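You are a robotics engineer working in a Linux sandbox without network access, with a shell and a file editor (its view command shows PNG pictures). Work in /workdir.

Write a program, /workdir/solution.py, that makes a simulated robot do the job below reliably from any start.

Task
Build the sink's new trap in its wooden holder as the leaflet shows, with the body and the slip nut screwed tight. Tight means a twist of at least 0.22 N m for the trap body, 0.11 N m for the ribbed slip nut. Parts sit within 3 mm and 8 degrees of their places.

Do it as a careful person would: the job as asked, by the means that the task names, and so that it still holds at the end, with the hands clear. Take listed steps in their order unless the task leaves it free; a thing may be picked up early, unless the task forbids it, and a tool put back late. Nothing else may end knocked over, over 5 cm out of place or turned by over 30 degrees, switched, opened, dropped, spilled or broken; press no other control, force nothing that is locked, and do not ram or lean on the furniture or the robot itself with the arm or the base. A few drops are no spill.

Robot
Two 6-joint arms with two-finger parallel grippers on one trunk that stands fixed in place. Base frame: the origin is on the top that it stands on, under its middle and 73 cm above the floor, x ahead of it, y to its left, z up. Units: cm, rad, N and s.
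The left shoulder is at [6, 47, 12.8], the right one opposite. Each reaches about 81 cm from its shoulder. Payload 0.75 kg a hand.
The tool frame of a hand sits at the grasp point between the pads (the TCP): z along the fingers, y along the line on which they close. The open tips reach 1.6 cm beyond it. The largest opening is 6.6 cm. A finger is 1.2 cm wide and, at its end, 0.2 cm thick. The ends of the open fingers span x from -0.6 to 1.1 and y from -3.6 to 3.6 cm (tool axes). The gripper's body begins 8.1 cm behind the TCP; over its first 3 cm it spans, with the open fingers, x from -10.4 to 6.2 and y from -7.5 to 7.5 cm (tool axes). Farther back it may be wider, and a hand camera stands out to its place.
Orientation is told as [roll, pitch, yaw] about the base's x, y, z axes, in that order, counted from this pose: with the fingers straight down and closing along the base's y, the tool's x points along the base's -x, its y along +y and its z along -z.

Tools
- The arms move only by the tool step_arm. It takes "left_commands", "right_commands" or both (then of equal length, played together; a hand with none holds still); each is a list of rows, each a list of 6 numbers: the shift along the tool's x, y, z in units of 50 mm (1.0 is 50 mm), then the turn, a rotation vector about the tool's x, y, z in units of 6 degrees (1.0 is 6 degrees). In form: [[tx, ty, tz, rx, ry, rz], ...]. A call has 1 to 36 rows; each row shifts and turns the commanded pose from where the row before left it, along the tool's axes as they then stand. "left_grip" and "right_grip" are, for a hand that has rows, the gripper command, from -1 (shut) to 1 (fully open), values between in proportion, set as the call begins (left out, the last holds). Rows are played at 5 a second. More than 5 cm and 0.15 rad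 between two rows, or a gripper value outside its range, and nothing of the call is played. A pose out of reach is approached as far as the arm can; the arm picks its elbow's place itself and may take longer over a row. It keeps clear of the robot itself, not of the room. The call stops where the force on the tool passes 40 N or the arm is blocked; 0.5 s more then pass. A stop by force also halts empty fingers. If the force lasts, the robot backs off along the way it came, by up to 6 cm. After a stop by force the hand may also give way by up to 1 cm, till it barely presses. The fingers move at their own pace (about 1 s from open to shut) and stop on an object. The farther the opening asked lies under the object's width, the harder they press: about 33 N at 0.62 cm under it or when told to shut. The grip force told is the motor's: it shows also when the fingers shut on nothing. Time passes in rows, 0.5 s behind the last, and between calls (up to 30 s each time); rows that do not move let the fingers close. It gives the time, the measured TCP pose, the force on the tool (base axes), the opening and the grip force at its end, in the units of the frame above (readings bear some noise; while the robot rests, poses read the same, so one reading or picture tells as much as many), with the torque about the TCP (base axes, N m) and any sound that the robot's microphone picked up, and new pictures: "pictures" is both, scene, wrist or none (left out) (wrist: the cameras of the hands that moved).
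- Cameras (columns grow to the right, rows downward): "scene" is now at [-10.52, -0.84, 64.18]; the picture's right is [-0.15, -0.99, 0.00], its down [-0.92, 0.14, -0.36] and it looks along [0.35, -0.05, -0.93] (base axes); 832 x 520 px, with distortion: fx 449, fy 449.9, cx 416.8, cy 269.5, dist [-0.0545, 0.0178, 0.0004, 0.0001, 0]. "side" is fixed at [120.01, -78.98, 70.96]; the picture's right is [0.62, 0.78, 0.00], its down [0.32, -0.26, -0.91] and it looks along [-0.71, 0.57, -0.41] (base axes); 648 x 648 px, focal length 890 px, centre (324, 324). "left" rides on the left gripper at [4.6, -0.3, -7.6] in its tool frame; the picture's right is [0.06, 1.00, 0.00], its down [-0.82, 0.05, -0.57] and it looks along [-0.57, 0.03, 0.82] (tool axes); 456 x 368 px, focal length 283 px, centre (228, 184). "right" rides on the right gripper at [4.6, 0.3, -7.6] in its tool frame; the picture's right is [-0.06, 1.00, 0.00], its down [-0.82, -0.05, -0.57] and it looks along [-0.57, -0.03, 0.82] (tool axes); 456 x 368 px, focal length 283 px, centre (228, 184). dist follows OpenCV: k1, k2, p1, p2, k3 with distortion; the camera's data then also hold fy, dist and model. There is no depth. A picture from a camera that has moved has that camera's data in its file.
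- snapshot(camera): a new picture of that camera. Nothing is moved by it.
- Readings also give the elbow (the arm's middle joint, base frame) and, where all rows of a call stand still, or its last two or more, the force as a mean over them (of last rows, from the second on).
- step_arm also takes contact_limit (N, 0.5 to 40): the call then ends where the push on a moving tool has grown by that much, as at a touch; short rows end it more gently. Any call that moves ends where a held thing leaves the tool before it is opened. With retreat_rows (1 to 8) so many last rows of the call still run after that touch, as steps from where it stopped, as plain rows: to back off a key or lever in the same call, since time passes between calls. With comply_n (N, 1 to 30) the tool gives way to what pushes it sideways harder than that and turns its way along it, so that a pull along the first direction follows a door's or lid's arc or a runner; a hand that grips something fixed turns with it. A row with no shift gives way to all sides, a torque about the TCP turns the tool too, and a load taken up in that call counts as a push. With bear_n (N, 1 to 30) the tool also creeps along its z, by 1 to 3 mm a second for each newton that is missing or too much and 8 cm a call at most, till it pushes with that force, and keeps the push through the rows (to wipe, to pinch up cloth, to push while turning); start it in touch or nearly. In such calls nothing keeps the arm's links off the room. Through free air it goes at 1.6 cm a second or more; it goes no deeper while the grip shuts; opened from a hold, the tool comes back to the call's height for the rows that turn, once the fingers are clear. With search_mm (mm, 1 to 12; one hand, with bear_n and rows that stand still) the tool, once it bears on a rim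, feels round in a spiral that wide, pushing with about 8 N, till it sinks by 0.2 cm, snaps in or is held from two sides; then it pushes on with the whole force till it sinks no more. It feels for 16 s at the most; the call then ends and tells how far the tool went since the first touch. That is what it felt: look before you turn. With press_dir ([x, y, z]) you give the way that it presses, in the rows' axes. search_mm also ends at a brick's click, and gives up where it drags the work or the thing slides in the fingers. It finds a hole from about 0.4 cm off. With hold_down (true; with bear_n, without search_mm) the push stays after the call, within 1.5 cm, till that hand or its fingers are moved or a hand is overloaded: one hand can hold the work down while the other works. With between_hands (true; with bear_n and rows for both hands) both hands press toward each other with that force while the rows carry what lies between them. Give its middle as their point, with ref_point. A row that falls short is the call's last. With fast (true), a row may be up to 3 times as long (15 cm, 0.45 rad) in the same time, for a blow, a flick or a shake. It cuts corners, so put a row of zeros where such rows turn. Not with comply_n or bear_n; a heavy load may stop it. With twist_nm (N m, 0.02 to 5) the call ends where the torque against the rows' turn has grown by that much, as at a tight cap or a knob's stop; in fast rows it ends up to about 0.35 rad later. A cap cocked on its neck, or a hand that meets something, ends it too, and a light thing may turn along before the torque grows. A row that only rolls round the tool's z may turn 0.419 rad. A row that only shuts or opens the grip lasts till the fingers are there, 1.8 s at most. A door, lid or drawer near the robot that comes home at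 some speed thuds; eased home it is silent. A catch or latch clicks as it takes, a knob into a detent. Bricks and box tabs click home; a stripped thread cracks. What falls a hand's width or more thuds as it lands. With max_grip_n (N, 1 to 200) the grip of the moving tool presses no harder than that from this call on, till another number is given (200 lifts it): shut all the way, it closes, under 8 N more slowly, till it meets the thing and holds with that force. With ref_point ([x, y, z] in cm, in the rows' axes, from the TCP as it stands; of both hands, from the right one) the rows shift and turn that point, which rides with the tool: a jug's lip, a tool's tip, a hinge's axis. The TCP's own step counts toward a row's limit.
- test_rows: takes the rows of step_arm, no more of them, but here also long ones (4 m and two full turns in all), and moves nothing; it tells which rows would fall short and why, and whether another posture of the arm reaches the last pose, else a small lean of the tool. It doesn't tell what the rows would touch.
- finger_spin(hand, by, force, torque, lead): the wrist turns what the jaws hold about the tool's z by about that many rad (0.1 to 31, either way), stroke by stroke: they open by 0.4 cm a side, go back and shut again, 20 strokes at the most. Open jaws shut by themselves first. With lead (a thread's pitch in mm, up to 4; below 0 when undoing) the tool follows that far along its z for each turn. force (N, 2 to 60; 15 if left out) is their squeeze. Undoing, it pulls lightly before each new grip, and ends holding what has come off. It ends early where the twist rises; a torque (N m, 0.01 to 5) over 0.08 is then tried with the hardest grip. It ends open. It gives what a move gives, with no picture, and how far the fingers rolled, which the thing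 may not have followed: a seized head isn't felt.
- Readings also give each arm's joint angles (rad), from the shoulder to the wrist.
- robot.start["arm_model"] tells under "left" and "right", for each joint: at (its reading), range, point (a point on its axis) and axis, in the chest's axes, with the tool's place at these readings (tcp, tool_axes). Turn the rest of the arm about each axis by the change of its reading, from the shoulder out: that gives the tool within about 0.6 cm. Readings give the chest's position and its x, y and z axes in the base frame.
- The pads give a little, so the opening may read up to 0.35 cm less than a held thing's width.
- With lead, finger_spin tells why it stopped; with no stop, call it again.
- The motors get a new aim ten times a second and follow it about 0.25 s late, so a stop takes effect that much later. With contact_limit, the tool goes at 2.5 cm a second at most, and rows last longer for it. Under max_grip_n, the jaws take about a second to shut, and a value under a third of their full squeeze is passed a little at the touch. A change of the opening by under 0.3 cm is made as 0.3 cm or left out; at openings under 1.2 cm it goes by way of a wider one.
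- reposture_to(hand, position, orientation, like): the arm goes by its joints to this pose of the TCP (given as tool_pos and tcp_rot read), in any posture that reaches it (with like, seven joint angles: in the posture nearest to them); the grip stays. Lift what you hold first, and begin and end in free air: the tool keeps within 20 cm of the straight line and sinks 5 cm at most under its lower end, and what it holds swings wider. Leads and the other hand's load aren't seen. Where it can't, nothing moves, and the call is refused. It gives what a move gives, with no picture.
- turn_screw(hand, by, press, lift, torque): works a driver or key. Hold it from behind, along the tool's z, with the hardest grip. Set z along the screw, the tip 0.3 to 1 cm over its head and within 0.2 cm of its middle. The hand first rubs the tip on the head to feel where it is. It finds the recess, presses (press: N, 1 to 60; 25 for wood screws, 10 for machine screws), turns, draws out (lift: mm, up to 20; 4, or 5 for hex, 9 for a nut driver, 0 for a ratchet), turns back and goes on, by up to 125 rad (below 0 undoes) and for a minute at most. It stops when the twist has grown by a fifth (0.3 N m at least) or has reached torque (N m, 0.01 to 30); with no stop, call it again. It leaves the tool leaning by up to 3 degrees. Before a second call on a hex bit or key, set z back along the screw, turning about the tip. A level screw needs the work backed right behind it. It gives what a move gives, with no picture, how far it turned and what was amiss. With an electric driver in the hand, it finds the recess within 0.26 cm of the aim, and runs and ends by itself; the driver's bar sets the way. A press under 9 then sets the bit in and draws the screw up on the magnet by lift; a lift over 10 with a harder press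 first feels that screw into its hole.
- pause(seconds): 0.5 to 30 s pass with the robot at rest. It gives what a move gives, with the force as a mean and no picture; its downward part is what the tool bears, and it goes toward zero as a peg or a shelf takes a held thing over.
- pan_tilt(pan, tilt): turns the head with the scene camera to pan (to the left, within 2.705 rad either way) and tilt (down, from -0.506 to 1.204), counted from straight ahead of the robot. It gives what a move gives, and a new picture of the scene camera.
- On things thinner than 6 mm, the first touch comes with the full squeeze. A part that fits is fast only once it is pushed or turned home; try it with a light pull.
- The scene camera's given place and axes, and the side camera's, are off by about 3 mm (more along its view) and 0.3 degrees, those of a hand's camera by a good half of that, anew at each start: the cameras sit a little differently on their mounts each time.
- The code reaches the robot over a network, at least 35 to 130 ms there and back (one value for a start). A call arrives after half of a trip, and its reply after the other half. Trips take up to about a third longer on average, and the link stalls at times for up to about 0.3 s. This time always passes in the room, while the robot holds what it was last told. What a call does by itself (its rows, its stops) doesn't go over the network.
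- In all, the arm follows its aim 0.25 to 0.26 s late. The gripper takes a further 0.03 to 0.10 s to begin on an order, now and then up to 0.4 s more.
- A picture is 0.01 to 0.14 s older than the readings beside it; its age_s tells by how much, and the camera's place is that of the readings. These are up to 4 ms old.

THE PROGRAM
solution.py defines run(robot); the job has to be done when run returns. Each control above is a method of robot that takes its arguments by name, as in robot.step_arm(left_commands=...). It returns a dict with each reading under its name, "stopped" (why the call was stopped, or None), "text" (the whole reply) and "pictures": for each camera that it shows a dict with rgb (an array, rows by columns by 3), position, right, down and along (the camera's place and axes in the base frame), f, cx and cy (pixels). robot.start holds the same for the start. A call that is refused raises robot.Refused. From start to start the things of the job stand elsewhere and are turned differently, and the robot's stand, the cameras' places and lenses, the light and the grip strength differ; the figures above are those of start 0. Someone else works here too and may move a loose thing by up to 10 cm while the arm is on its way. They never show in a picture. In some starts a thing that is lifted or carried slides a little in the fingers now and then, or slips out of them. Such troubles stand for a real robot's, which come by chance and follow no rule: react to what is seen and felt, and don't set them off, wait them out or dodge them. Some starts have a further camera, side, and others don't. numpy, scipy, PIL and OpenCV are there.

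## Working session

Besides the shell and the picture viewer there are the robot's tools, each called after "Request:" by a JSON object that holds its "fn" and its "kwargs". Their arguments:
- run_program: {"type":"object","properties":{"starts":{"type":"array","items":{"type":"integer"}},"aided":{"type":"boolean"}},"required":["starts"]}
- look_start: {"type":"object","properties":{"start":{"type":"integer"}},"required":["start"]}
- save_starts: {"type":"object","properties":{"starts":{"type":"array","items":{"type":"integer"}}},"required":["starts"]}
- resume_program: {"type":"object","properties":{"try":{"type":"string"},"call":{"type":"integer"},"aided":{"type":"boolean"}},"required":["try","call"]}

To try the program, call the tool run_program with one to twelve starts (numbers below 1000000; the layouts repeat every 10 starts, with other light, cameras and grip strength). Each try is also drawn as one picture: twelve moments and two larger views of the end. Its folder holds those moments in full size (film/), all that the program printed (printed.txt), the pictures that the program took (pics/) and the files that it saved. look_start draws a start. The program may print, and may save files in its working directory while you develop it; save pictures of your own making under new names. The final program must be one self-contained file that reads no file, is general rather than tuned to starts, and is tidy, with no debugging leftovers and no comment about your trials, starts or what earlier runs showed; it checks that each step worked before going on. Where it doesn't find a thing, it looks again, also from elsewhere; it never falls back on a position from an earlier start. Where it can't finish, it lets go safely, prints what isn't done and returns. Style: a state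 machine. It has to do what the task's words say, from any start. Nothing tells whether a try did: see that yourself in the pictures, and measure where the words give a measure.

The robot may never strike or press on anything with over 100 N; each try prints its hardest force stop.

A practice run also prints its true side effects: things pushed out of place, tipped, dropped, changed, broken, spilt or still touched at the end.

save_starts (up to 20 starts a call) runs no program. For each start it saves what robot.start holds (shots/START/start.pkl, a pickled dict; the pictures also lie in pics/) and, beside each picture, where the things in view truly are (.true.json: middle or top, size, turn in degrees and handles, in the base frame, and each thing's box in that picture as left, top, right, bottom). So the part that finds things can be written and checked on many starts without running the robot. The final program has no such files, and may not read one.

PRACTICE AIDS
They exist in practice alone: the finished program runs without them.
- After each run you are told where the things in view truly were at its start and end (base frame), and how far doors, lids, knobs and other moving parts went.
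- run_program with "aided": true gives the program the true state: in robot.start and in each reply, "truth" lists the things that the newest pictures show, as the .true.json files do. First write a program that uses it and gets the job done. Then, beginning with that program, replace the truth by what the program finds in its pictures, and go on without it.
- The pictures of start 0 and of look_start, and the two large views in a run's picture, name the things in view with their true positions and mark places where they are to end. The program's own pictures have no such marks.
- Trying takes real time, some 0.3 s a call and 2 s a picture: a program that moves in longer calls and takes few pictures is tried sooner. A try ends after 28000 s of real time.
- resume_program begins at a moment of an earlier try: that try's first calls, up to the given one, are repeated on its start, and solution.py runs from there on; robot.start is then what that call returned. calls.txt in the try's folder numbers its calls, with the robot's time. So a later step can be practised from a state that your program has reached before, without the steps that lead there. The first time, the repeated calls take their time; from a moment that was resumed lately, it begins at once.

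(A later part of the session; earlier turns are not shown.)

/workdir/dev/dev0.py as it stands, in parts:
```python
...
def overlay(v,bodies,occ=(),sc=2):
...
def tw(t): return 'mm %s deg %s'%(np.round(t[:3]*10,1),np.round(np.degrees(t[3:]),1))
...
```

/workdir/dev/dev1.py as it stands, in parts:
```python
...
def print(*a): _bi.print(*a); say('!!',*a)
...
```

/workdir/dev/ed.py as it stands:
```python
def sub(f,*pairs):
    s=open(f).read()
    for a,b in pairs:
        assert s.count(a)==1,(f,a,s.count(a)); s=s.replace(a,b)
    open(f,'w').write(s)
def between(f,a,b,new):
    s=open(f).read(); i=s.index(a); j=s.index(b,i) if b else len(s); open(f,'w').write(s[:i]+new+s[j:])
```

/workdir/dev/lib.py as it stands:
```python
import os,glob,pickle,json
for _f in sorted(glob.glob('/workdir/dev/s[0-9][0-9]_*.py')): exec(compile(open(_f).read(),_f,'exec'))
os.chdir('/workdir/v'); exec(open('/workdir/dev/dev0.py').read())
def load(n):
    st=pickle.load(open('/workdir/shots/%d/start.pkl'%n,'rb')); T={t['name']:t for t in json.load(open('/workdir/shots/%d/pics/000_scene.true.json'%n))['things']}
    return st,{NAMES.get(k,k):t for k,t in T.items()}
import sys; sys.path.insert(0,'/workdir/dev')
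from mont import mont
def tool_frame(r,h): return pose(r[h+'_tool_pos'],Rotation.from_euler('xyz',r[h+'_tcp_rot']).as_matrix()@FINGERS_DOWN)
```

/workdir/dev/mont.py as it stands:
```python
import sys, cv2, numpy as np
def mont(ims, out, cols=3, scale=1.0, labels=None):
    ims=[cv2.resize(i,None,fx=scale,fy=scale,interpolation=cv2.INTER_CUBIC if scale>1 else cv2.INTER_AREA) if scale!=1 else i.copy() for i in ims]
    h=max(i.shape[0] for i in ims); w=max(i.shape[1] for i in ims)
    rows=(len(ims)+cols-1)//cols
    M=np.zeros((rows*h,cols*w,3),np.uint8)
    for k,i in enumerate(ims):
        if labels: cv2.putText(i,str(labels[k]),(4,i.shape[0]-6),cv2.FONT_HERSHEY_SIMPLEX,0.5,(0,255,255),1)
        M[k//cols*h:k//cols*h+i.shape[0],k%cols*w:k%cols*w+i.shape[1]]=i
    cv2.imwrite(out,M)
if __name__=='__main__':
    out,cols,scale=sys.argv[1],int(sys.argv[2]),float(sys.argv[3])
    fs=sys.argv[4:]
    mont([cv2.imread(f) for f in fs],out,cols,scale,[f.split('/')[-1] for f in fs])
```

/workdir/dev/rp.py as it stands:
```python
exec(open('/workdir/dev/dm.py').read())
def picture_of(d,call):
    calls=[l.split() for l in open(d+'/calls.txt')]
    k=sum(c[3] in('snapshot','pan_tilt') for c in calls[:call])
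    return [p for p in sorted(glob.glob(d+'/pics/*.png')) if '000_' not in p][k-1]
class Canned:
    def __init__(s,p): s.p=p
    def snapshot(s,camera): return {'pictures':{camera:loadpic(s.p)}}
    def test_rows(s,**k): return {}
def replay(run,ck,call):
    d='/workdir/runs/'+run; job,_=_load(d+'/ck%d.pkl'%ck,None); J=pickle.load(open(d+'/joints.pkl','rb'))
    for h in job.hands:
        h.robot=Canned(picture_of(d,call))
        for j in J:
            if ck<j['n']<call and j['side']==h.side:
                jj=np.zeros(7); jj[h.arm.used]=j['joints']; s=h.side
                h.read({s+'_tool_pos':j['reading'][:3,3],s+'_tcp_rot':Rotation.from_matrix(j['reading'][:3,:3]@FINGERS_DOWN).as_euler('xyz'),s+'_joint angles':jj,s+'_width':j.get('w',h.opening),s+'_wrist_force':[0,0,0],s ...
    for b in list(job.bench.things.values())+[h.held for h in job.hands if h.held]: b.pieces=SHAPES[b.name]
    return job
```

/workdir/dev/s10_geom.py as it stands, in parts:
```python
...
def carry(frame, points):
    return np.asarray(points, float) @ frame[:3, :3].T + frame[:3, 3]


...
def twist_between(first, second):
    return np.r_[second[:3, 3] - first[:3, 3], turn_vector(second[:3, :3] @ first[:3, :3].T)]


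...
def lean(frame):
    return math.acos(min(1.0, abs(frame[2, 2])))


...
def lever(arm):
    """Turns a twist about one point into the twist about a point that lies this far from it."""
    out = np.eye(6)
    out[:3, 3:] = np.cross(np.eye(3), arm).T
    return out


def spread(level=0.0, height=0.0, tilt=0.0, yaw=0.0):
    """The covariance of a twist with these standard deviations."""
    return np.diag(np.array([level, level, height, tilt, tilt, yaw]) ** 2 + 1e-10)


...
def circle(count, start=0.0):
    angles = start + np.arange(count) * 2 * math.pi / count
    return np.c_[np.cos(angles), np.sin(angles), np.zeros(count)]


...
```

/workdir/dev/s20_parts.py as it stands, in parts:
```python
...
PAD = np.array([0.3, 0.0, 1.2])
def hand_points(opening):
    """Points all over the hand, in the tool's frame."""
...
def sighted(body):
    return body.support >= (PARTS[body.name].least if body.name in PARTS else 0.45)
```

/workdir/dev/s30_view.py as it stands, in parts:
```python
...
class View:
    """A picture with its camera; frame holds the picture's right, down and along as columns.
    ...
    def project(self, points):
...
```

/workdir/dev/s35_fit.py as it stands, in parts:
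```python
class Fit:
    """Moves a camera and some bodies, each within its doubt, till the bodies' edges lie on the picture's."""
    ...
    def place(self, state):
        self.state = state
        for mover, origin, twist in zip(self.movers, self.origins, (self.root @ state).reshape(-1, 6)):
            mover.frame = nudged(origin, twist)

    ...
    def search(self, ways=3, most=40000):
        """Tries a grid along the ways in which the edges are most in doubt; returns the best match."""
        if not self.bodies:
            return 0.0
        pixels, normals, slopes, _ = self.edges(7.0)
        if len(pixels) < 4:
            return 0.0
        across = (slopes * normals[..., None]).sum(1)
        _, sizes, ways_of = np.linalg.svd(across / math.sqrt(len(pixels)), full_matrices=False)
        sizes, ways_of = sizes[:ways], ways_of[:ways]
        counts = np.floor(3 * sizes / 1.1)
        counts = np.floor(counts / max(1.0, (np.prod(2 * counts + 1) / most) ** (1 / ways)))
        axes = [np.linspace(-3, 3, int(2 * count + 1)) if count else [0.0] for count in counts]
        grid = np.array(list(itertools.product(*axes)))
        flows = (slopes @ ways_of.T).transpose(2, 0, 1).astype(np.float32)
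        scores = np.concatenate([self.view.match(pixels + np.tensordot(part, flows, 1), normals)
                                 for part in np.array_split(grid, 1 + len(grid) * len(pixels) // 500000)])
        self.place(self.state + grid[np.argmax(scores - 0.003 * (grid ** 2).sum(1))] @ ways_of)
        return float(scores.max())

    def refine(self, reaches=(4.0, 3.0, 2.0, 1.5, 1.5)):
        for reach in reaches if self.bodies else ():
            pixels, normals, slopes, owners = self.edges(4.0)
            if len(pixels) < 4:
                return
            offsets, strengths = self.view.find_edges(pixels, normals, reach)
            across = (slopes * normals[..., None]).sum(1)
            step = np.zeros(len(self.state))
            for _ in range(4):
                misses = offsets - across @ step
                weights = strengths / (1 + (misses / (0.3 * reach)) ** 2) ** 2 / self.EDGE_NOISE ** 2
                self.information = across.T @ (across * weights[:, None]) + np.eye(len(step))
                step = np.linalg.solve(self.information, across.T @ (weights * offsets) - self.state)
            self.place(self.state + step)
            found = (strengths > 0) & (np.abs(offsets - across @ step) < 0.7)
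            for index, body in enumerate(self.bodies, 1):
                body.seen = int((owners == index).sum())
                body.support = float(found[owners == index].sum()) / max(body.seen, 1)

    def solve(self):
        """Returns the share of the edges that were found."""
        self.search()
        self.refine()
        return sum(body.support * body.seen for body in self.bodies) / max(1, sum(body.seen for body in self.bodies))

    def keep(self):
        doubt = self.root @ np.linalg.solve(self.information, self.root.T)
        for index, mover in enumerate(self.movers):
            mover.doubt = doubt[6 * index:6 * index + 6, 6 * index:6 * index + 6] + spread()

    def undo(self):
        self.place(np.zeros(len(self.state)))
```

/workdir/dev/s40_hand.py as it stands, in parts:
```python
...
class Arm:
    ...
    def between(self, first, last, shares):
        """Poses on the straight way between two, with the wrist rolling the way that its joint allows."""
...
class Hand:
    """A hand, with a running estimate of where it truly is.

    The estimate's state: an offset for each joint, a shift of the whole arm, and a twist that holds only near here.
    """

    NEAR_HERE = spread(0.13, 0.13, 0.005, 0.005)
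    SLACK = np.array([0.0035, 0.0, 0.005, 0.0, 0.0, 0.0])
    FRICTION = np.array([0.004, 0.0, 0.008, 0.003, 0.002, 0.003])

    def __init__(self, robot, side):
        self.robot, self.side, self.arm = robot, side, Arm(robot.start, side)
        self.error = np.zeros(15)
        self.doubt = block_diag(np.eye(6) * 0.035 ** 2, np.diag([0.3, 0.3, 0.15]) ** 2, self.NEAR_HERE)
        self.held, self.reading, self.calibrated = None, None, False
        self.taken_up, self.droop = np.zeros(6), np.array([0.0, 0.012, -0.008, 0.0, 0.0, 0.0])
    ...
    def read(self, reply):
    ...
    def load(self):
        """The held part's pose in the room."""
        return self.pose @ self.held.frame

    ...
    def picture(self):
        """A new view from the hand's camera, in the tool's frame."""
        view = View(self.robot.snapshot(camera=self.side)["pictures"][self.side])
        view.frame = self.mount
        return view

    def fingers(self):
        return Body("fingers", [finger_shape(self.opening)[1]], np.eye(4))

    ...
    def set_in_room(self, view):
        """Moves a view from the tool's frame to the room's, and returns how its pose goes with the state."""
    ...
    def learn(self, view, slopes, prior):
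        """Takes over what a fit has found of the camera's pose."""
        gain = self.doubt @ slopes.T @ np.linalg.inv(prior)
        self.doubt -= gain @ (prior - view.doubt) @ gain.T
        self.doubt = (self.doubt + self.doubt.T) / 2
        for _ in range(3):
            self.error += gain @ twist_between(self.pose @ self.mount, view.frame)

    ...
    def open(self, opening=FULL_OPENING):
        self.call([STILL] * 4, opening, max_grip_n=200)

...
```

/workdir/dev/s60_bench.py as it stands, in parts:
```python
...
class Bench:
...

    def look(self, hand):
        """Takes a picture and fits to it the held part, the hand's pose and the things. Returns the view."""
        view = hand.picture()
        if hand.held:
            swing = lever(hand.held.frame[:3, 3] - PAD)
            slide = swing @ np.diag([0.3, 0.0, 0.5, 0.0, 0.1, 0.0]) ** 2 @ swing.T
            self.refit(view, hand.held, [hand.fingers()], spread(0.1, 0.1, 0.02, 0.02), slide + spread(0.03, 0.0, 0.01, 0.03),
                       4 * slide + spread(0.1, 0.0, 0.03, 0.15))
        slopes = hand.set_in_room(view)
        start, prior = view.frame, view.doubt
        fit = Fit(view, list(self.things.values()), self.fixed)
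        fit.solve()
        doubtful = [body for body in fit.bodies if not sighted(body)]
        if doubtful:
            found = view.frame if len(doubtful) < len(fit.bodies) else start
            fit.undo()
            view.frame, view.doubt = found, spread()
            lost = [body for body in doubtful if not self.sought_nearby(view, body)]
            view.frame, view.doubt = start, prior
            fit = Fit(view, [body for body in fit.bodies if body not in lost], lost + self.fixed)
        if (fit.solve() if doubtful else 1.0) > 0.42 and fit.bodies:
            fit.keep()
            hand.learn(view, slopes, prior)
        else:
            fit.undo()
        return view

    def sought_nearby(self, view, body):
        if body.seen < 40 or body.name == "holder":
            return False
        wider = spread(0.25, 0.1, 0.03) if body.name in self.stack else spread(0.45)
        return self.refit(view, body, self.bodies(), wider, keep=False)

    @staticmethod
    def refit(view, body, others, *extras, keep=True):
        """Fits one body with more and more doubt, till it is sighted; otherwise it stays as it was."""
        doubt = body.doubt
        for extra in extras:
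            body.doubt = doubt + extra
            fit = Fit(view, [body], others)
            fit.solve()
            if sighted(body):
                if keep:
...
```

```bash
cd /workdir/runs/042_start123; cat log.txt | cut -c1-200 | head -90; cat printed.txt; ls; ls film
```

```text
== cup survey call 0 t 0 real 0 cpu 0 left  
      move l reach 21 z 26 roll -0.0 sag [0.  0.5 0.9] [ 0.2 -0.5 -0.1] miss [-0.4  1.5  2.1]
      move r reach 21 z 26 roll 0.0 sag [ 2.3 -0.1  0.9] [ 0.3 -0.6 -0.2] miss [1.2 0.2 2.1]
      scan 1 ['cup', 'seal', 'body', 'pipe', 'washer', 'nut', 'fitting'] -> holder [15.9  4.3 -0. ] 0.82 rest [14.5 21.  -0. ] 0.52 washer [  3.6 -23.8  -0. ] 0.76 nut [ 19.4 -29.   -0. ] 0.81 body [2
== cup choose call 4 t 9 real 37 cpu 12 left  true [10.3, 32.3] z0.0 yaw 32.0 tilt 0
      mount True [ 4.8  -0.25 -7.65]
      move l reach 37 z 17 roll 0.0 sag [-3.7  3.7 -2.1] [0.6 0.4 0.5] miss [ 0.8 -0.7  0.4]
   look 2 l holder 0.25/402 washer 0.04/26 nut 0.35/72 body 0.90/83 fitting 0.94/84 pipe 0.75/76 | d 4.7mm 2.1deg 1.4s
      move l reach 42 z 12 roll 1.1 sag [-3.8  3.7 -2.2] [ 0.7  0.6 -0.1] miss [ 1.  -0.2  0.2]
   look 3 l holder 0.80/471 rest 0.48/25 body 0.84/105 fitting 0.15/55 pipe 0.73/84 seal 0.35/54 | d 11.6mm 3.2deg 0.6s
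      move l reach 41 z 15 roll -1.2 sag [-1.9 -0.4 -6.6] [0.6 1.4 0.2] miss [-0.2 -0.8  3.7]
   look 4 l holder 0.85/491 rest 0.44/16 washer 0.86/51 fitting 0.18/11 pipe 0.97/35 seal 0.00/9 | d 1.1mm 0.2deg 0.3s
      move l reach 35 z 15 roll 0.5 sag [ 0.8  2.3 -4.3] [ 0.7  0.7 -0.1] miss [-0.5  1.4 -3.5]
   look 5 l holder 0.84/451 rest 0.58/52 nut 0.82/44 body 0.95/20 fitting 0.83/95 pipe 0.71/73 seal 0.73/90 | d 0.7mm 0.1deg 0.4s
      grip left lean 0.00 roll 0.0 0.1s
== cup pick call 18 t 43 real 80 cpu 16 left est [10.13 31.53 -0.  ] 0.0deg true [10.3, 32.3] z0.0 yaw 32.0 tilt 0
      move l reach 16 z 9 roll -2.0 sag [2.5 0.3 2.1] [-0.  -0.7  0. ] miss [ 1.  -1.6  0.4]
   look 6 l rest 0.67/39 cup 0.85/228 | d 6.5mm 0.3deg 0.1s
      yaw True 32.3
      move l reach 16 z 13 roll -0.1 sag [-3.3  2.3 -2.7] [ 0.5  0.2 -0.3] miss [ 0.2  1.5 -0.6]
   look 7 l holder 0.87/323 rest 0.89/82 body 0.94/109 cup 0.90/178 fitting 0.61/87 pipe 0.67/12 seal 0.71/160 | d 2.6mm 0.3deg 0.4s
      lower [-0.2 -0.2  0.9] mm F3.3 
   look 8 l holder 0.87/291 rest 0.88/92 body 0.98/57 cup 0.92/211 fitting 0.56/96 seal 0.79/176 | d 0.3mm 0.0deg 0.2s
      lower [ 0.5 -0.5  0.3] mm F3.1 
   look 9 l holder 0.86/153 rest 0.84/106 body 0.88/25 cup 0.94/278 fitting 0.61/38 seal 0.80/191 | d 0.5mm 0.0deg 0.2s
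      shut w5.65
      STOP 36 stopped in row 6 (left hand): the held thing left the tool; the commanded pose is now the measured one
      move l reach 16 z 12 roll -0.1 sag [0. 0. 0.] [0. 0. 0.] miss [ 0.   0.5 -2.2]
      rise 6.5 reach 16: [-0.3  0.  62.8] [0.2 0.2 0.2]
!! setback while at pick (cup): the fingers are empty
== cup recover call 36 t 76 real 114 cpu 17 left  true [14.8, 30.8] z-1.9 yaw 71.0 tilt 68
      move l reach 16 z 14 roll -0.1 sag [-2.8  0.5 -2.9] [ 0.3  0.6 -0.2] miss [-1.6 -0.6  0. ]
      rise 1.5 reach 16: [ 0.1 -1.7 15. ] [-0.4  0.3  0.1]
== cup choose call 37 t 77 real 116 cpu 18 left  true [14.7, 30.8] z-1.9 yaw 71.0 tilt 68
== cup find call 37 t 77 real 116 cpu 18 left  true [14.7, 30.8] z-1.9 yaw 71.0 tilt 68
      move l reach 21 z 26 roll -0.1 sag [-3.  -0.8 -3.1] [-0.3  0.5 -0.3] miss [-0.4  0.2 -1.5]
      scan 10 ['cup'] -> holder [15.9  4.3 -0. ] 0.86 rest [14.5 21.  -0. ] 0.84 3.2s
      scan 11 ['cup'] -> holder [15.9  4.3 -0. ] 0.86 rest [14.5 21.  -0. ] 0.84 cup [14.2 29.7  0. ] 0.23 3.2s
== cup choose call 40 t 86 real 133 cpu 24 left  true [14.7, 30.8] z-1.9 yaw 71.0 tilt 68
      grip left lean 0.00 roll 0.0 0.1s
== cup pick call 41 t 86 real 135 cpu 25 left est [14.2  29.69  0.  ] 0.0deg true [14.7, 30.8] z-1.9 yaw 71.0 tilt 68
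      move l reach 16 z 9 roll -1.5 sag [ 1.9 -1.4  1.2] [-0.3 -0.3  0.5] miss [-0.1 -2.2 -0.8]
   look 12 l holder 0.92/156 rest 0.78/83 fitting 0.62/26 seal 0.67/122 cup 0.26/231 | d 1.3mm 0.1deg 0.3s
      move l reach 16 z 9 roll 1.2 sag [3.  1.9 3.5] [ 0.3 -0.4 -0.2] miss [ 2.7 -1.2  2.4]
   look 13 l rest 0.89/38 body 0.75/40 seal 0.73/71 cup 0.23/223 | d 1.1mm 0.1deg 0.3s
      move l reach 16 z 9 roll -1.5 sag [ 1.1 -3.2  1.5] [-0.4 -0.2  0.2] miss [-3.2 -1.2 -1.6]
   look 14 l holder 0.88/152 rest 0.76/80 fitting 0.64/28 seal 0.67/120 cup 0.22/230 | d 0.8mm 0.0deg 0.3s
      move l reach 19 z 13 roll -0.1 sag [-0.9  0.8 -2.1] [-0.1  0.4  0. ] miss [ 2.3 -0.7  0.6]
   look 15 l holder 0.86/272 rest 0.79/76 body 0.88/152 pipe 0.56/18 seal 0.73/175 cup 0.25/181 | d 0.5mm 0.2deg 0.4s
!! setback while at pick (cup): it is not where it was seen
== cup recover call 53 t 116 real 163 cpu 27 left  true [14.7, 30.8] z-1.9 yaw 71.0 tilt 68
      move l reach 19 z 14 roll -0.1 sag [-2.1 -0.6 -5. ] [ 0.   0.9 -0.1] miss [-1.1  0.6 -0.9]
      rise 1.5 reach 20: [-1.  -0.7 14.1] [-0.   0.  -0.1]
== cup choose call 54 t 118 real 164 cpu 27 left  true [14.7, 30.8] z-1.9 yaw 71.0 tilt 68
== cup find call 54 t 118 real 164 cpu 27 left  true [14.7, 30.8] z-1.9 yaw 71.0 tilt 68
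      move l reach 21 z 26 roll -0.1 sag [-1.3 -1.1 -2.3] [-0.5  0.6 -0.3] miss [-0.6  0.5  0.9]
      scan 16 ['cup'] -> holder [15.9  4.3 -0. ] 0.86 rest [14.5 21.  -0. ] 0.79 3.6s
      scan 17 ['cup'] -> holder [15.9  4.3 -0. ] 0.86 rest [14.5 21.  -0. ] 0.79 3.0s
      scan 18 ['cup'] -> holder [15.9  4.3 -0. ] 0.86 rest [14.5 21.  -0. ] 0.79 3.0s
!! setback while at find (cup): it is not found
== cup recover call 58 t 133 real 189 cpu 37 left  true [14.7, 30.8] z-1.9 yaw 71.0 tilt 68
      move l reach 21 z 28 roll -0.1 sag [-2.4 -0.3 -3.9] [-0.4  0.6 -0.2] miss [-1.3  0.8 -1.4]
      rise 1.5 reach 21: [-1.5 -0.  13.6] [-0.  0.  0.]
== cup choose call 59 t 137 real 192 cpu 37 left  true [14.7, 30.8] z-1.9 yaw 71.0 tilt 68
== cup find call 59 t 137 real 192 cpu 37 left  true [14.7, 30.8] z-1.9 yaw 71.0 tilt 68
      scan 19 ['cup'] -> holder [15.9  4.3 -0. ] 0.86 rest [14.5 21.  -0. ] 0.79 4.1s
      scan 20 ['cup'] -> holder [15.9  4.3 -0. ] 0.86 rest [14.5 21.  -0. ] 0.79 cup [14.2 29.7  0. ] 0.21 3.0s
== cup choose call 61 t 145 real 207 cpu 45 left  true [14.7, 30.8] z-1.9 yaw 71.0 tilt 68
      grip left lean 0.00 roll 0.0 0.1s
== cup pick call 62 t 145 real 209 cpu 45 left est [14.17 29.65  0.  ] 0.0deg true [14.7, 30.8] z-1.9 yaw 71.0 tilt 68
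      move l reach 16 z 9 roll -1.5 sag [ 3.1 -1.4  1.8] [-0.5 -0.4  0.7] miss [ 1.3 -2.2  0.5]
   look 21 l holder 0.92/157 rest 0.78/86 fitting 0.54/26 seal 0.63/123 cup 0.24/228 | d 0.6mm 0.1deg 0.3s
      move l reach 16 z 9 roll 1.2 sag [2.9 0.1 2.2] [-0.  -0.4 -0.4] miss [ 1.2 -0.5  0.9]
   look 22 l rest 0.90/40 body 0.81/37 seal 0.70/71 cup 0.20/223 | d 0.9mm 0.1deg 0.2s
      move l reach 16 z 9 roll -1.5 sag [ 1.7 -2.4  1.3] [-0.5 -0.4  0.2] miss [-1.4  0.1 -0.8]
   look 23 l holder 0.88/148 rest 0.76/80 fitting 0.63/27 seal 0.69/119 cup 0.21/231 | d 0.3mm 0.1deg 0.3s
      move l reach 19 z 13 roll -0.1 sag [-1.8  0.6 -2.4] [-0.3  0.2 -0.3] miss [1.2 0.5 0.7]
   look 24 l holder 0.86/271 rest 0.79/78 washer 0.00/10 body 0.88/145 pipe 0.67/18 seal 0.71/175 cup 0.24/164 | d 0.5mm 0.2deg 0.4s
!! setback while at pick (cup): it is not where it was seen
== cup recover call 74 t 174 real 238 cpu 47 left  true [14.7, 30.8] z-1.9 yaw 71.0 tilt 68
      move l reach 19 z 14 roll -0.1 sag [-2.3 -0.1 -4.7] [-0.   0.7 -0.2] miss [-0.5  0.6 -0.3]
      rise 1.5 reach 20: [-0.8 -0.1 14.7] [ 0.1 -0.   0.1]
== cup choose call 75 t 176 real 240 cpu 47 left  true [14.7, 30.8] z-1.9 yaw 71.0 tilt 68
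== cup find call 75 t 176 real 240 cpu 47 left  true [14.7, 30.8] z-1.9 yaw 71.0 tilt 68
      move l reach 21 z 26 roll -0.1 sag [-1.2 -1.1 -4.9] [-0.7  0.4 -0.1] miss [-0.4 -0.4 -1.8]
      scan 25 ['cup'] -> holder [15.9  4.3 -0. ] 0.86 rest [14.5 21.  -0. ] 0.79 3.9s
      scan 26 ['cup'] -> holder [15.9  4.3 -0. ] 0.86 rest [14.5 21.  -0. ] 0.79 3.4s
      scan 27 ['cup'] -> holder [15.9  4.3 -0. ] 0.86 rest [14.5 21.  -0. ] 0.79 3.0s
!! setback while at find (cup): it is not found
== cup recover call 79 t 191 real 268 cpu 58 left  true [14.7, 30.8] z-1.9 yaw 71.0 tilt 68
setback while at pick (cup): the fingers are empty
setback while at pick (cup): it is not where it was seen
setback while at find (cup): it is not found
setback while at pick (cup): it is not where it was seen
setback while at find (cup): it is not found
calls.txt
ck0.pkl
ck18.pkl
ck36.pkl
ck37.pkl
ck4.pkl
ck40.pkl
ck41.pkl
ck53.pkl
ck54.pkl
ck58.pkl
ck59.pkl
ck61.pkl
ck62.pkl
ck74.pkl
ck75.pkl
ck79.pkl
film
film.png
joints.pkl
log.txt
o001_scan.jpg
o002_cup_choose.jpg
o003_cup_choose.jpg
o004_cup_choose.jpg
o005_cup_choose.jpg
o006_cup_pick.jpg
o007_cup_pick.jpg
o008_cup_pick.jpg
o009_cup_pick.jpg
o010_scan.jpg
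o011_scan.jpg
o012_cup_pick.jpg
o013_cup_pick.jpg
o014_cup_pick.jpg
o015_cup_pick.jpg
o016_scan.jpg
o017_scan.jpg
o018_scan.jpg
o019_scan.jpg
o020_scan.jpg
o021_cup_pick.jpg
o022_cup_pick.jpg
o023_cup_pick.jpg
o024_cup_pick.jpg
o025_scan.jpg
o026_scan.jpg
o027_scan.jpg
pics
printed.txt
solution.py
00_0s.png
01_9s.png
02_26s.png
03_52s.png
04_69s.png
05_86s.png
06_98s.png
07_121s.png
08_133s.png
09_155s.png
10_180s.png
11_191s.png
```

```bash
cd /workdir/runs/042_start123; ls pics | head -40; python3 ../../dev/mont.py /workdir/v/m.jpg 2 1.0 film/04_69s.png film/05_86s.png pics/$(ls pics | grep png | sed -n 17p) pics/$(ls pics | grep png | sed -n 19p); python3 - <<'E'
import pickle
st=pickle.load(open('/workdir/shots/0/start.pkl','rb'))
m=st['arm_model']['left']
for k in m: print(k,m[k])
E
```

```text
000_left.json
000_left.png
000_right.json
000_right.png
000_scene.json
000_scene.png
000_side.json
000_side.png
001_scene.json
001_scene.png
005_scene.json
005_scene.png
006_left.json
006_left.png
010_left.json
010_left.png
014_left.json
014_left.png
018_left.json
018_left.png
022_left.json
022_left.png
028_left.json
028_left.png
031_left.json
031_left.png
037_left.json
037_left.png
043_left.json
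043_left.png
049_scene.json
049_scene.png
050_scene.json
050_scene.png
057_left.json
057_left.png
061_left.json
061_left.png
065_left.json
065_left.png
at [0.89431, 0.22899, 0.0, 1.32313, 0.00192, 1.60884, 0.88942]
range [[-3.05433, 3.05433], [-1.81514, 1.22173], [0.0, 0.0], [0.03491, 3.10669], [-3.05433, 3.05433], [-1.8326, 2.19911], [-3.05433, 3.05433]]
point [[6.0, 47.0, -4.8], [6.0, 47.0, 0.0], [6.0, 47.0, 0.0], [13.89, 37.17, 27.87], [26.41, 21.57, 28.24], [32.67, 13.78, 28.43], [32.53, 13.92, 17.96]]
axis [[0.0, 0.0, -1.0], [0.7798, 0.626, 0.0], [0.0, 0.0, 0.0], [0.7798, 0.626, 0.0], [-0.6259, 0.7797, -0.0187], [0.7798, 0.626, -0.002], [0.0137, -0.0139, 0.9998]]
slides [False, False, False, False, False, False, False]
tcp [32.4, 14.06, 8.46]
tool_axes [[-0.9999, 0.0041, 0.0129], [0.0043, 0.9999, 0.0139], [-0.0129, 0.0139, -0.9998]]
```

View /workdir/v/m.jpg

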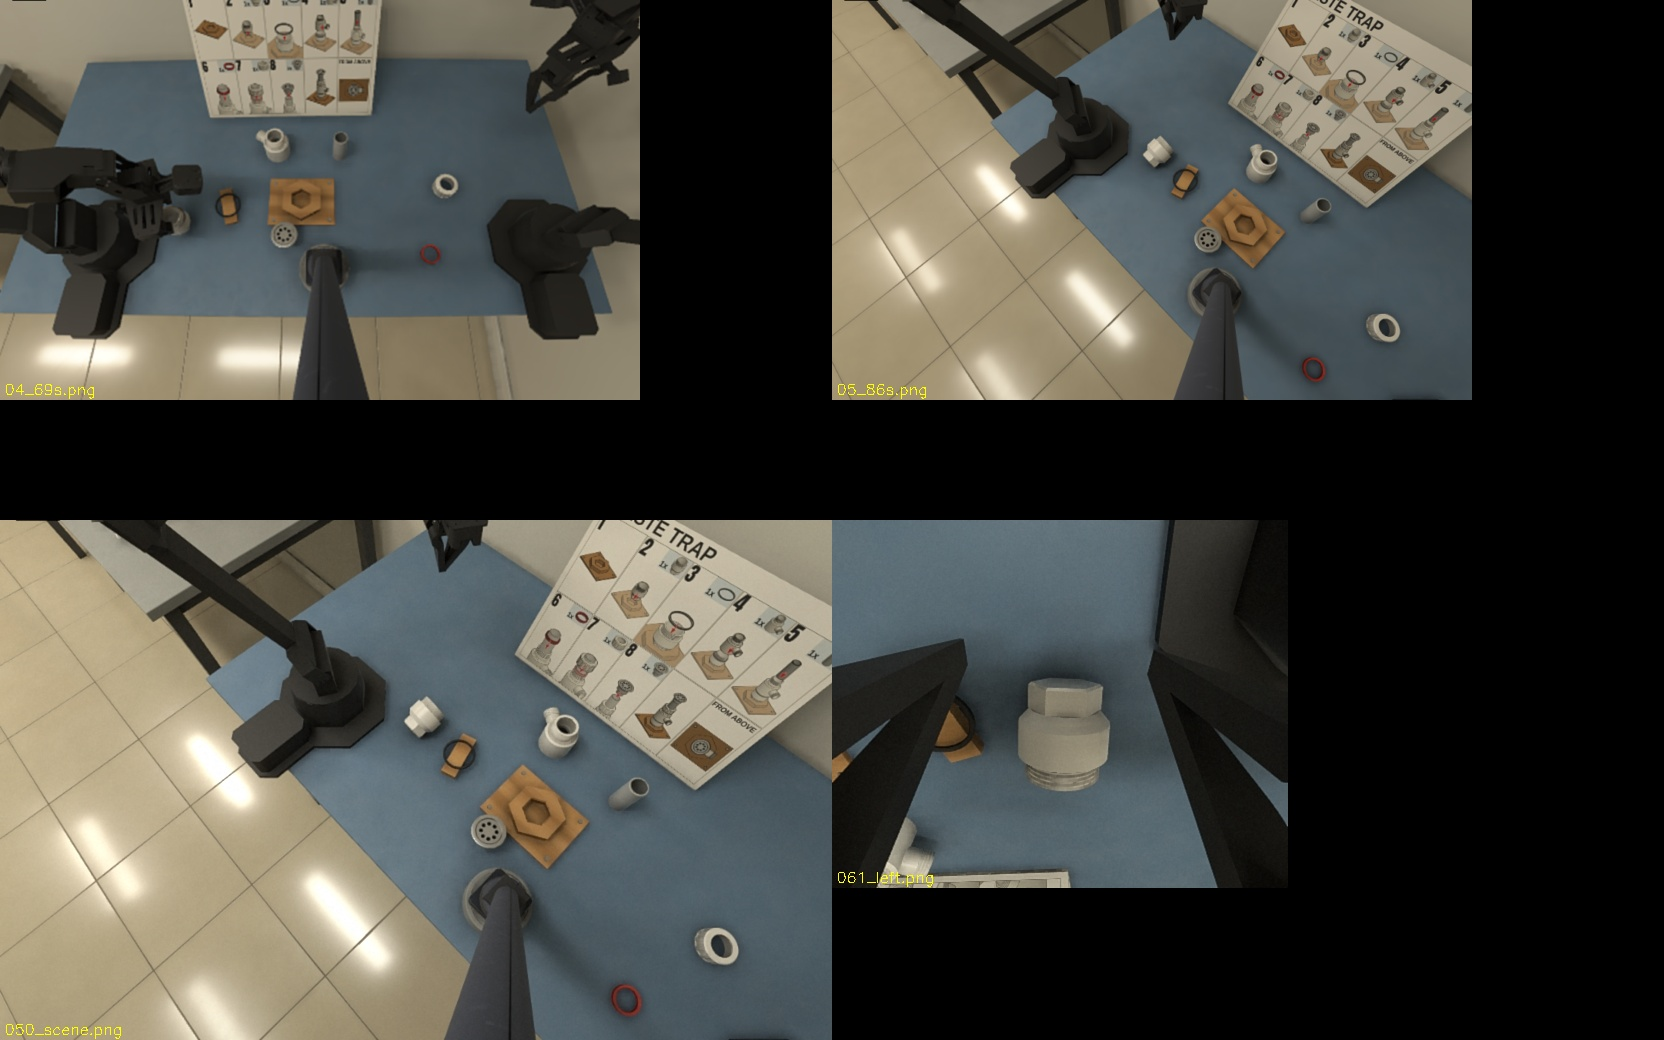

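```bash
cd /workdir/v; cat > /workdir/dev/h1.py <<'E'
exec(open('/workdir/dev/lib.py').read())
ims=[]
for n in (0,1,2,3,4,5):
    st,T=load(n)
    if 'side' not in st['pictures']: continue
    v=View(st['pictures']['side']); sc=4
    for h in ('right','left'):
        t=tool_frame(st,h); P=v.project(carry(t,hand_points(6.6))); c=v.project(carry(t,[(0,0,-9)]))[0]
        im=cv2.resize(np.clip(255*(v.rgb[:,:,::-1]/255)**0.5,0,255).astype(np.uint8),None,fx=sc,fy=sc,interpolation=cv2.INTER_CUBIC)
        for p in P: cv2.circle(im,(int((p[0]+.5)*sc),int((p[1]+.5)*sc)),2,(0,255,0),-1)
        p=v.project(carry(t,[(4.6,0,-7.6)]))[0]; cv2.circle(im,(int((p[0]+.5)*sc),int((p[1]+.5)*sc)),5,(0,0,255),-1)
        im=np.pad(im,((600,600),(600,600),(0,0))); x,y=(c*sc).astype(int)+600
        ims.append(im[y-400:y+400,x-400:x+400])
    if len(ims)>=4: break
cv2.imwrite('m.jpg',np.vstack([np.hstack(ims[:2]),np.hstack(ims[2:4])]))
E
python3 /workdir/dev/h1.py
```

```text
(no output)
```

View /workdir/v/m.jpg

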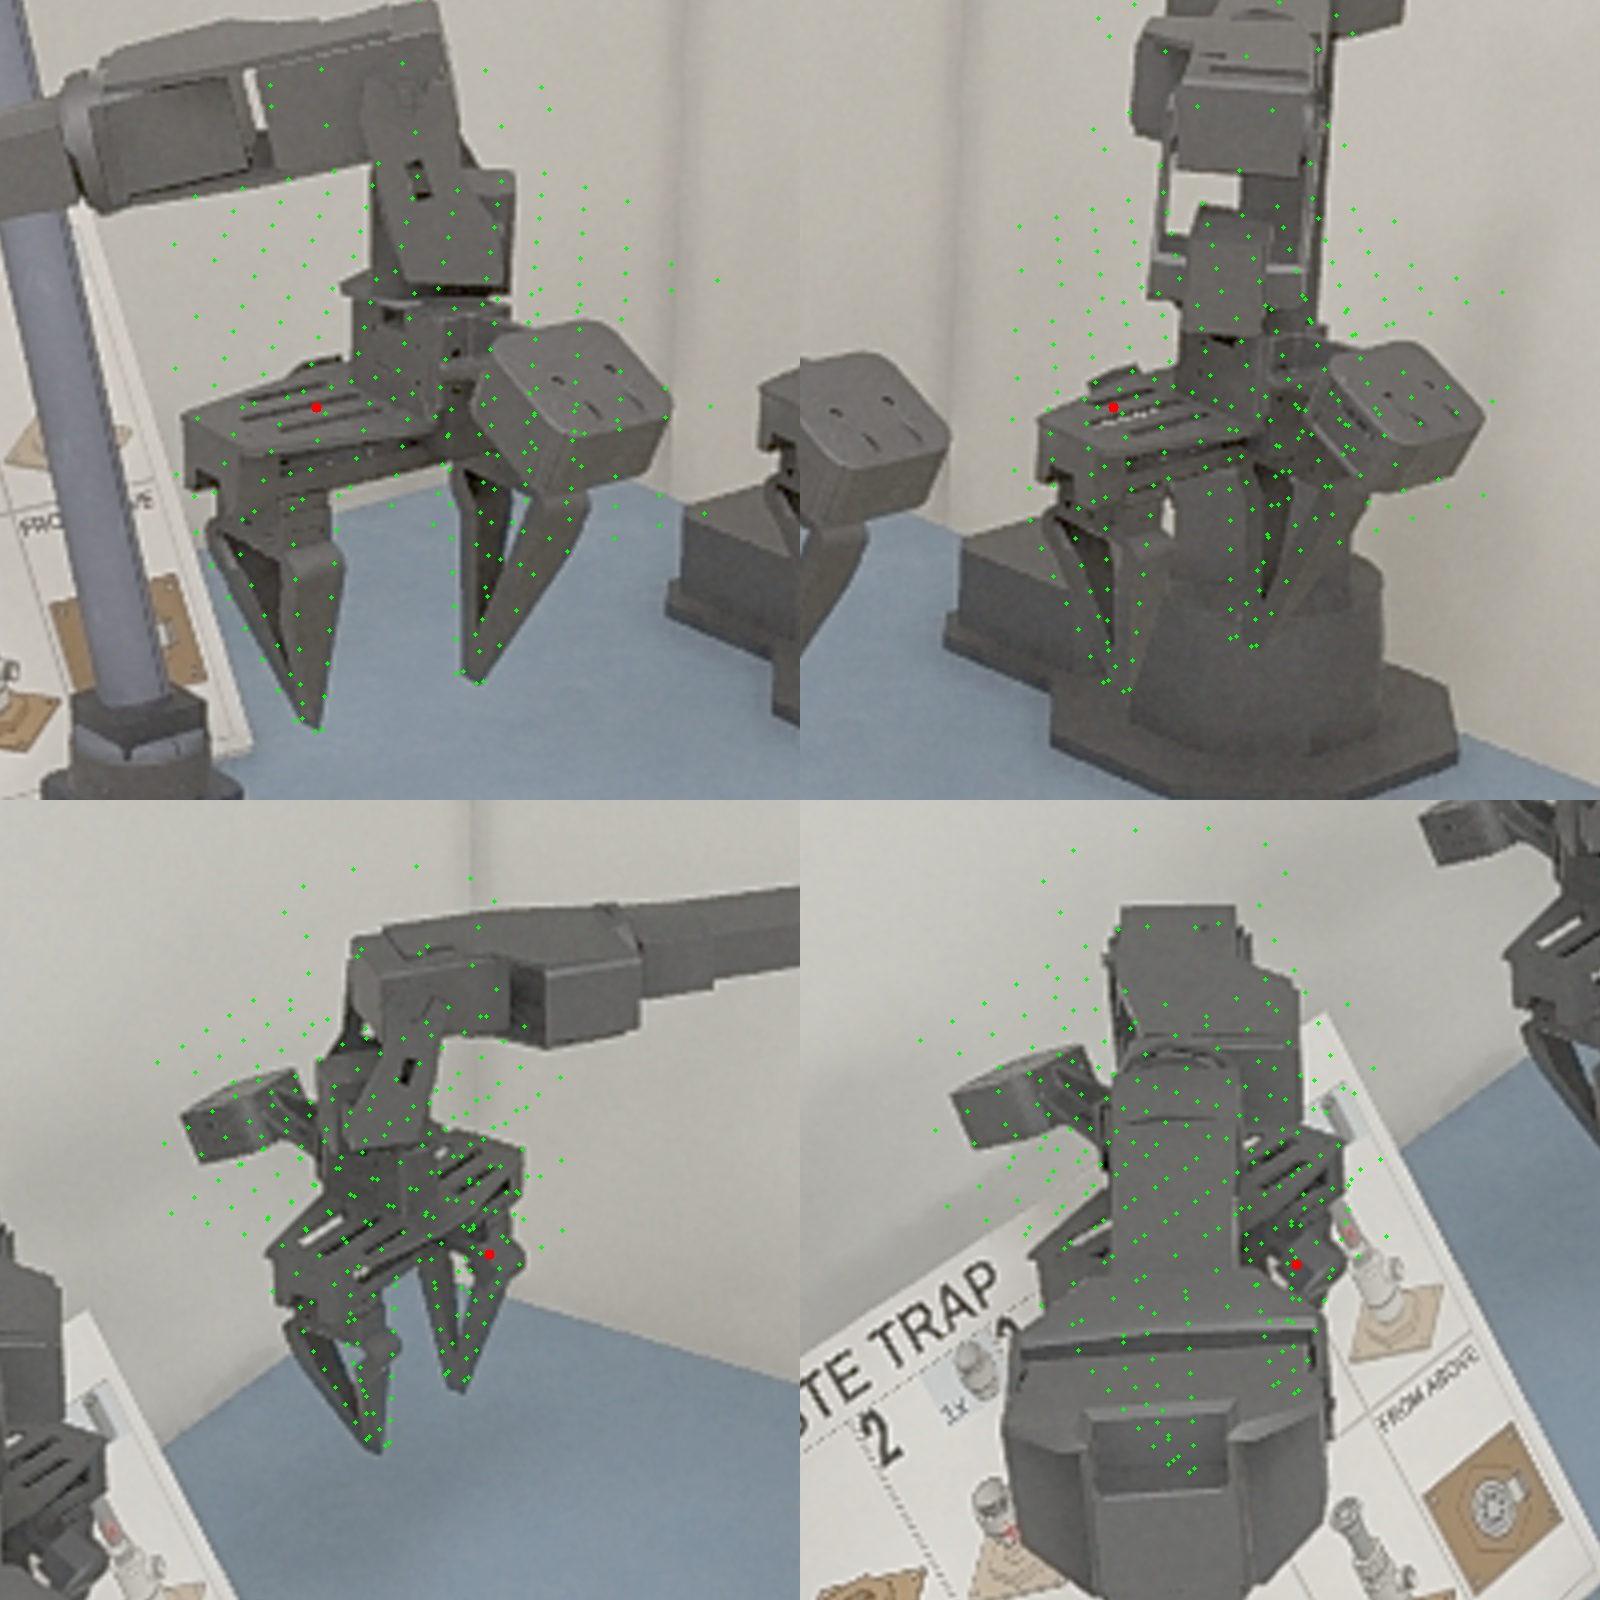

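```bash
cd /workdir/dev; mkdir -p bak1; cp s*.py dev1.py bak1/; python3 - <<'E'
exec(open('ed.py').read())
between('s60_bench.py','    def look(self, hand):','    @staticmethod\n    def refit','''    def look(self, hand):
        """Takes a picture and fits to it the held part, the hand's pose and the things. Returns the view."""
        view = hand.picture()
        if hand.held:
            swing = lever(hand.held.frame[:3, 3] - PAD)
            slide = swing @ np.diag([0.3, 0.0, 0.5, 0.0, 0.1, 0.0]) ** 2 @ swing.T
            self.refit(view, hand.held, [hand.fingers()], spread(0.1, 0.1, 0.02, 0.02), slide + spread(0.03, 0.0, 0.01, 0.03),
                       4 * slide + spread(0.1, 0.0, 0.03, 0.15))
        bodies, shifts = self.first_fit(hand, view)
        kept = [body for body in bodies if body in shifts or self.sought_nearby(view, body)]
        slopes = hand.set_in_room(view)
        prior, fit = view.doubt, Fit(view, kept, self.bodies(but=[body.name for body in kept]))
        fit.place(np.concatenate([shifts.get(mover, np.zeros(6)) for mover in fit.movers]))
        if fit.refine() > 0.42:
            fit.keep()
            hand.learn(view, slopes, prior)
        else:
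            fit.undo()
        return view

    def first_fit(self, hand, view):
        """Moves the view to where the things fit it best, allowing if need be for a hand that has gone astray.

        Returns the things in sight, and the shifts that this takes of the view and of those that are sighted.
        """
        trials = []
        for body in self.bodies(but=self.stack + ["holder"] + [body.name for body in self.fixed]):
            body.doubt = body.doubt + spread(0.05)
        for doubt in (hand.doubt, hand.doubt + hand.ASTRAY):
            hand.doubt = doubt
            hand.set_in_room(view)
            fit = Fit(view, list(self.things.values()), self.fixed)
            score, found = fit.solve() - 0.05 * len(trials), view.frame
            shifts = {mover: shift for mover, shift in zip(fit.movers, fit.state.reshape(-1, 6))
                      if mover is view or sighted(mover)}
            fit.undo()
            trials.append((score, doubt, found, shifts) if len(shifts) > 1 else (-len(trials), doubt, view.frame, {}))
            if sum(body.seen * (0.15 - (body not in shifts)) for body in fit.bodies) >= 0:
                break
        _, hand.doubt, view.frame, shifts = max(trials, key=lambda trial: trial[0])
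        view.doubt = spread()
        return fit.bodies, shifts

    def sought_nearby(self, view, body):
        body.support = 0.0
        if body.seen < 40 or body.name == "holder":
            return False
        wider = spread(0.25, 0.1, 0.03) if body.name in self.stack else spread(0.45, yaw=0.1 * (lean(body.frame) > 0.2))
        return self.refit(view, body, self.bodies(), wider, keep=False)

''')
sub('s60_bench.py',('''        for body in self.bodies(but=self.stack + ["holder"] + [body.name for body in self.fixed]):
            body.doubt = body.doubt + spread(0.05)
''','''        for name in set(self.things) - set(self.stack) - {"holder"}:
            self.things[name].doubt = self.things[name].doubt + spread(0.05)
'''))
sub('s35_fit.py',('''    def refine(self, reaches=(4.0, 3.0, 2.0, 1.5, 1.5)):
''','''    def refine(self, reaches=(4.0, 3.0, 2.0, 1.5, 1.5)):
        """Returns the share of the edges that were found."""
'''),('''            if len(pixels) < 4:
                return
''','''            if len(pixels) < 4:
                break
'''),('''
    def solve(self):
        """Returns the share of the edges that were found."""
        self.search()
        self.refine()
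        return sum(body.support * body.seen for body in self.bodies) / max(1, sum(body.seen for body in self.bodies))
''','''        return sum(body.support * body.seen for body in self.bodies) / max(1, sum(body.seen for body in self.bodies))

    def solve(self):
        self.search()
        return self.refine()
'''))
sub('s40_hand.py',('''    SLACK = np.array''','''    ASTRAY = block_diag(np.zeros((9, 9)), spread(0.35, 0.3, 0.012, 0.012))
    SLACK = np.array'''))
E
cat > rp1.py <<'E'
exec(open('/workdir/dev/rp.py').read())
job=replay('042_start120',57,60); h=job.hand; h.opening=1.44; b=job.bench
so=Fit.refine
def refine(s):
    r=so(s); print('fit %.2f'%r,[(x.name,round(x.support,2),x.seen) for x in s.bodies],s.state[:6],[x.frame[:2,3] for x in s.bodies if x.name=='seal']); return r
Fit.refine=refine
p=h.pose; v=b.look(h); print(tw(twist_between(p,h.pose)))
E
head -12 dm.py; python3 rp1.py
```

```text
exec(open('/workdir/dev/lib.py').read())
src=open('/workdir/dev/dev1.py').read(); _G=globals(); import re
exec(src[src.index('def _load'):src.index('_look=')])
def loadpic(p):
    d=json.load(open(p.replace('.png','.json'))); d['rgb']=cv2.imread(p)[:,:,::-1]; return d
def gather(name):
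    out=[]
    for d in sorted(glob.glob('/workdir/runs/0[34]*')):
        if not os.path.exists(d+'/log.txt') or d[14:17]<'037': continue
        b=[l for l in open(d+'/log.txt') if l.startswith('== %s place'%name)]
        if not b: continue
        n=int(re.search(r'call (\d+)',b[0]).group(1)); job,_=_load(d+'/ck%d.pkl'%n,None); h=job.hand
fit 0.47 [('holder', 0.11, 81), ('rest', 0.18, 89), ('body', 0.62, 52), ('seal', 0.73, 248), ('pipe', 0.16, 56)] [ 1.26  2.03 -0.07  1.83  0.37 -0.44] [array([ -4.92, -18.66])]
fit 0.46 [('holder', 0.11, 84), ('rest', 0.17, 89), ('body', 0.57, 53), ('seal', 0.73, 249), ('pipe', 0.16, 55)] [ 0.55  0.67  0.06  0.81  0.29 -0.39] [array([ -4.9, -18.6])]
fit 0.62 [('rest', 0.62, 74)] [ 0.  0.  0. -0. -0. -0.] []
fit 0.76 [('pipe', 0.76, 59)] [-0. -0.  0. -0. -0. -0.] []
fit 0.70 [('rest', 0.61, 74), ('body', 0.63, 51), ('seal', 0.73, 248), ('pipe', 0.75, 59)] [ 1.2   2.07 -0.07  1.51  0.46 -0.29] [array([ -4.92, -18.67])]
mm [ 1.2  2.5 -0.3] deg [ 0.2  0.2 -0.2]
```

```bash
cd /workdir/dev; cat > rp2.py <<'E'
exec(open('/workdir/dev/rp.py').read())
job=replay('042_start120',57,60); h=job.hand; h.opening=1.44; b=job.bench
v=h.picture(); h.set_in_room(v); bs=list(b.things.values())
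a=overlay(v,bs,b.fixed)
h.doubt=h.doubt+h.ASTRAY; h.set_in_room(v); f0=v.frame
print({x.name:np.sqrt(np.diag(x.doubt))[:2] for x in bs})
f=Fit(v,[x for x in bs if x.name!='seal'],b.bodies()); print(f.solve(),[(x.name,round(x.support,2),x.seen) for x in f.bodies],tw(twist_between(f0,v.frame)))
cv2.imwrite('/workdir/v/m.jpg',np.hstack([a,overlay(v,bs,b.fixed)]))
E
python3 rp2.py; grep -n "look" ../runs/042_start120/log.txt | head -20 | cut -c1-200
```

```text
{'holder': array([0., 0.]), 'rest': array([0.05, 0.08]), 'washer': array([0.01, 0.01]), 'body': array([0.09, 0.03]), 'nut': array([0.02, 0.03]), 'seal': array([0.05, 0.04]), 'fitting': array([0.03, 0.05]), 'pipe': array([0.01, 0.01]), 'cup': array([0.02, 0.02])}
0.39636363636363636 [('holder', 0.53, 72), ('rest', 0.13, 93), ('body', 0.45, 51), ('pipe', 0.61, 59)] mm [ 1.6 -0.7  0.5] deg [-0.3  0.6  0.4]
8:   look 2 r holder 0.76/408 rest 0.20/30 washer 0.76/63 cup 0.77/30 body 0.18/55 nut 0.17/65 seal 0.33/72 fitting 0.46/69 pipe 0.29/35 | d 6.4mm 2.5deg 2.1s
10:   look 3 r holder 0.81/512 rest 0.36/39 cup 0.74/78 seal 0.23/30 fitting 0.36/39 pipe 0.94/80 | d 1.1mm 0.1deg 0.3s
12:   look 4 r holder 0.72/460 washer 0.77/71 cup 0.79/150 body 0.08/12 pipe 0.72/122 | d 0.4mm 0.2deg 0.2s
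16:   look 5 r holder 0.65/220 washer 0.81/83 cup 0.82/222 nut 0.28/18 fitting 0.45/87 | d 0.5mm 0.1deg 0.2s
19:   look 6 r holder 0.78/91 washer 0.88/97 cup 0.83/179 nut 0.80/92 fitting 0.46/50 | d 0.3mm 0.0deg 0.2s
21:   look 7 r holder 0.70/98 washer 0.88/108 cup 0.92/211 nut 0.77/87 fitting 0.42/50 | d 0.2mm 0.0deg 0.2s
23:   look 8 r holder 0.61/72 washer 0.86/115 cup 0.92/273 nut 0.65/17 fitting 0.42/55 | d 0.1mm 0.1deg 0.2s
27:   look 9 r [cup 0.91/260 at [ 0.33 -0.    5.97] ax [ 0.1 -0. ]] holder 0.68/99 washer 0.81/73 nut 0.83/90 fitting 0.59/22 | d 0.3mm 0.1deg 0.2s
30:   look 10 r [cup 0.95/260 at [0.33 0.   5.97] ax [ 0.1 -0. ]] holder 0.90/93 washer 0.88/57 nut 0.70/43 fitting 0.44/87 | d 0.4mm 0.1deg 0.3s
32:   look 11 r [cup 0.95/260 at [0.33 0.   5.97] ax [ 0.1 -0. ]] holder 0.87/141 washer 0.81/52 fitting 0.53/70 | d 0.1mm 0.1deg 0.2s
37:   look 12 r holder 0.90/206 washer 0.86/85 nut 0.74/54 fitting 0.49/91 cup 0.91/202 | d 0.2mm 0.1deg 0.3s
43:   look 13 r holder 0.11/84 rest 0.58/74 body 0.67/51 seal 0.35/244 pipe 0.60/58 | d 1.3mm 0.4deg 0.3s
```

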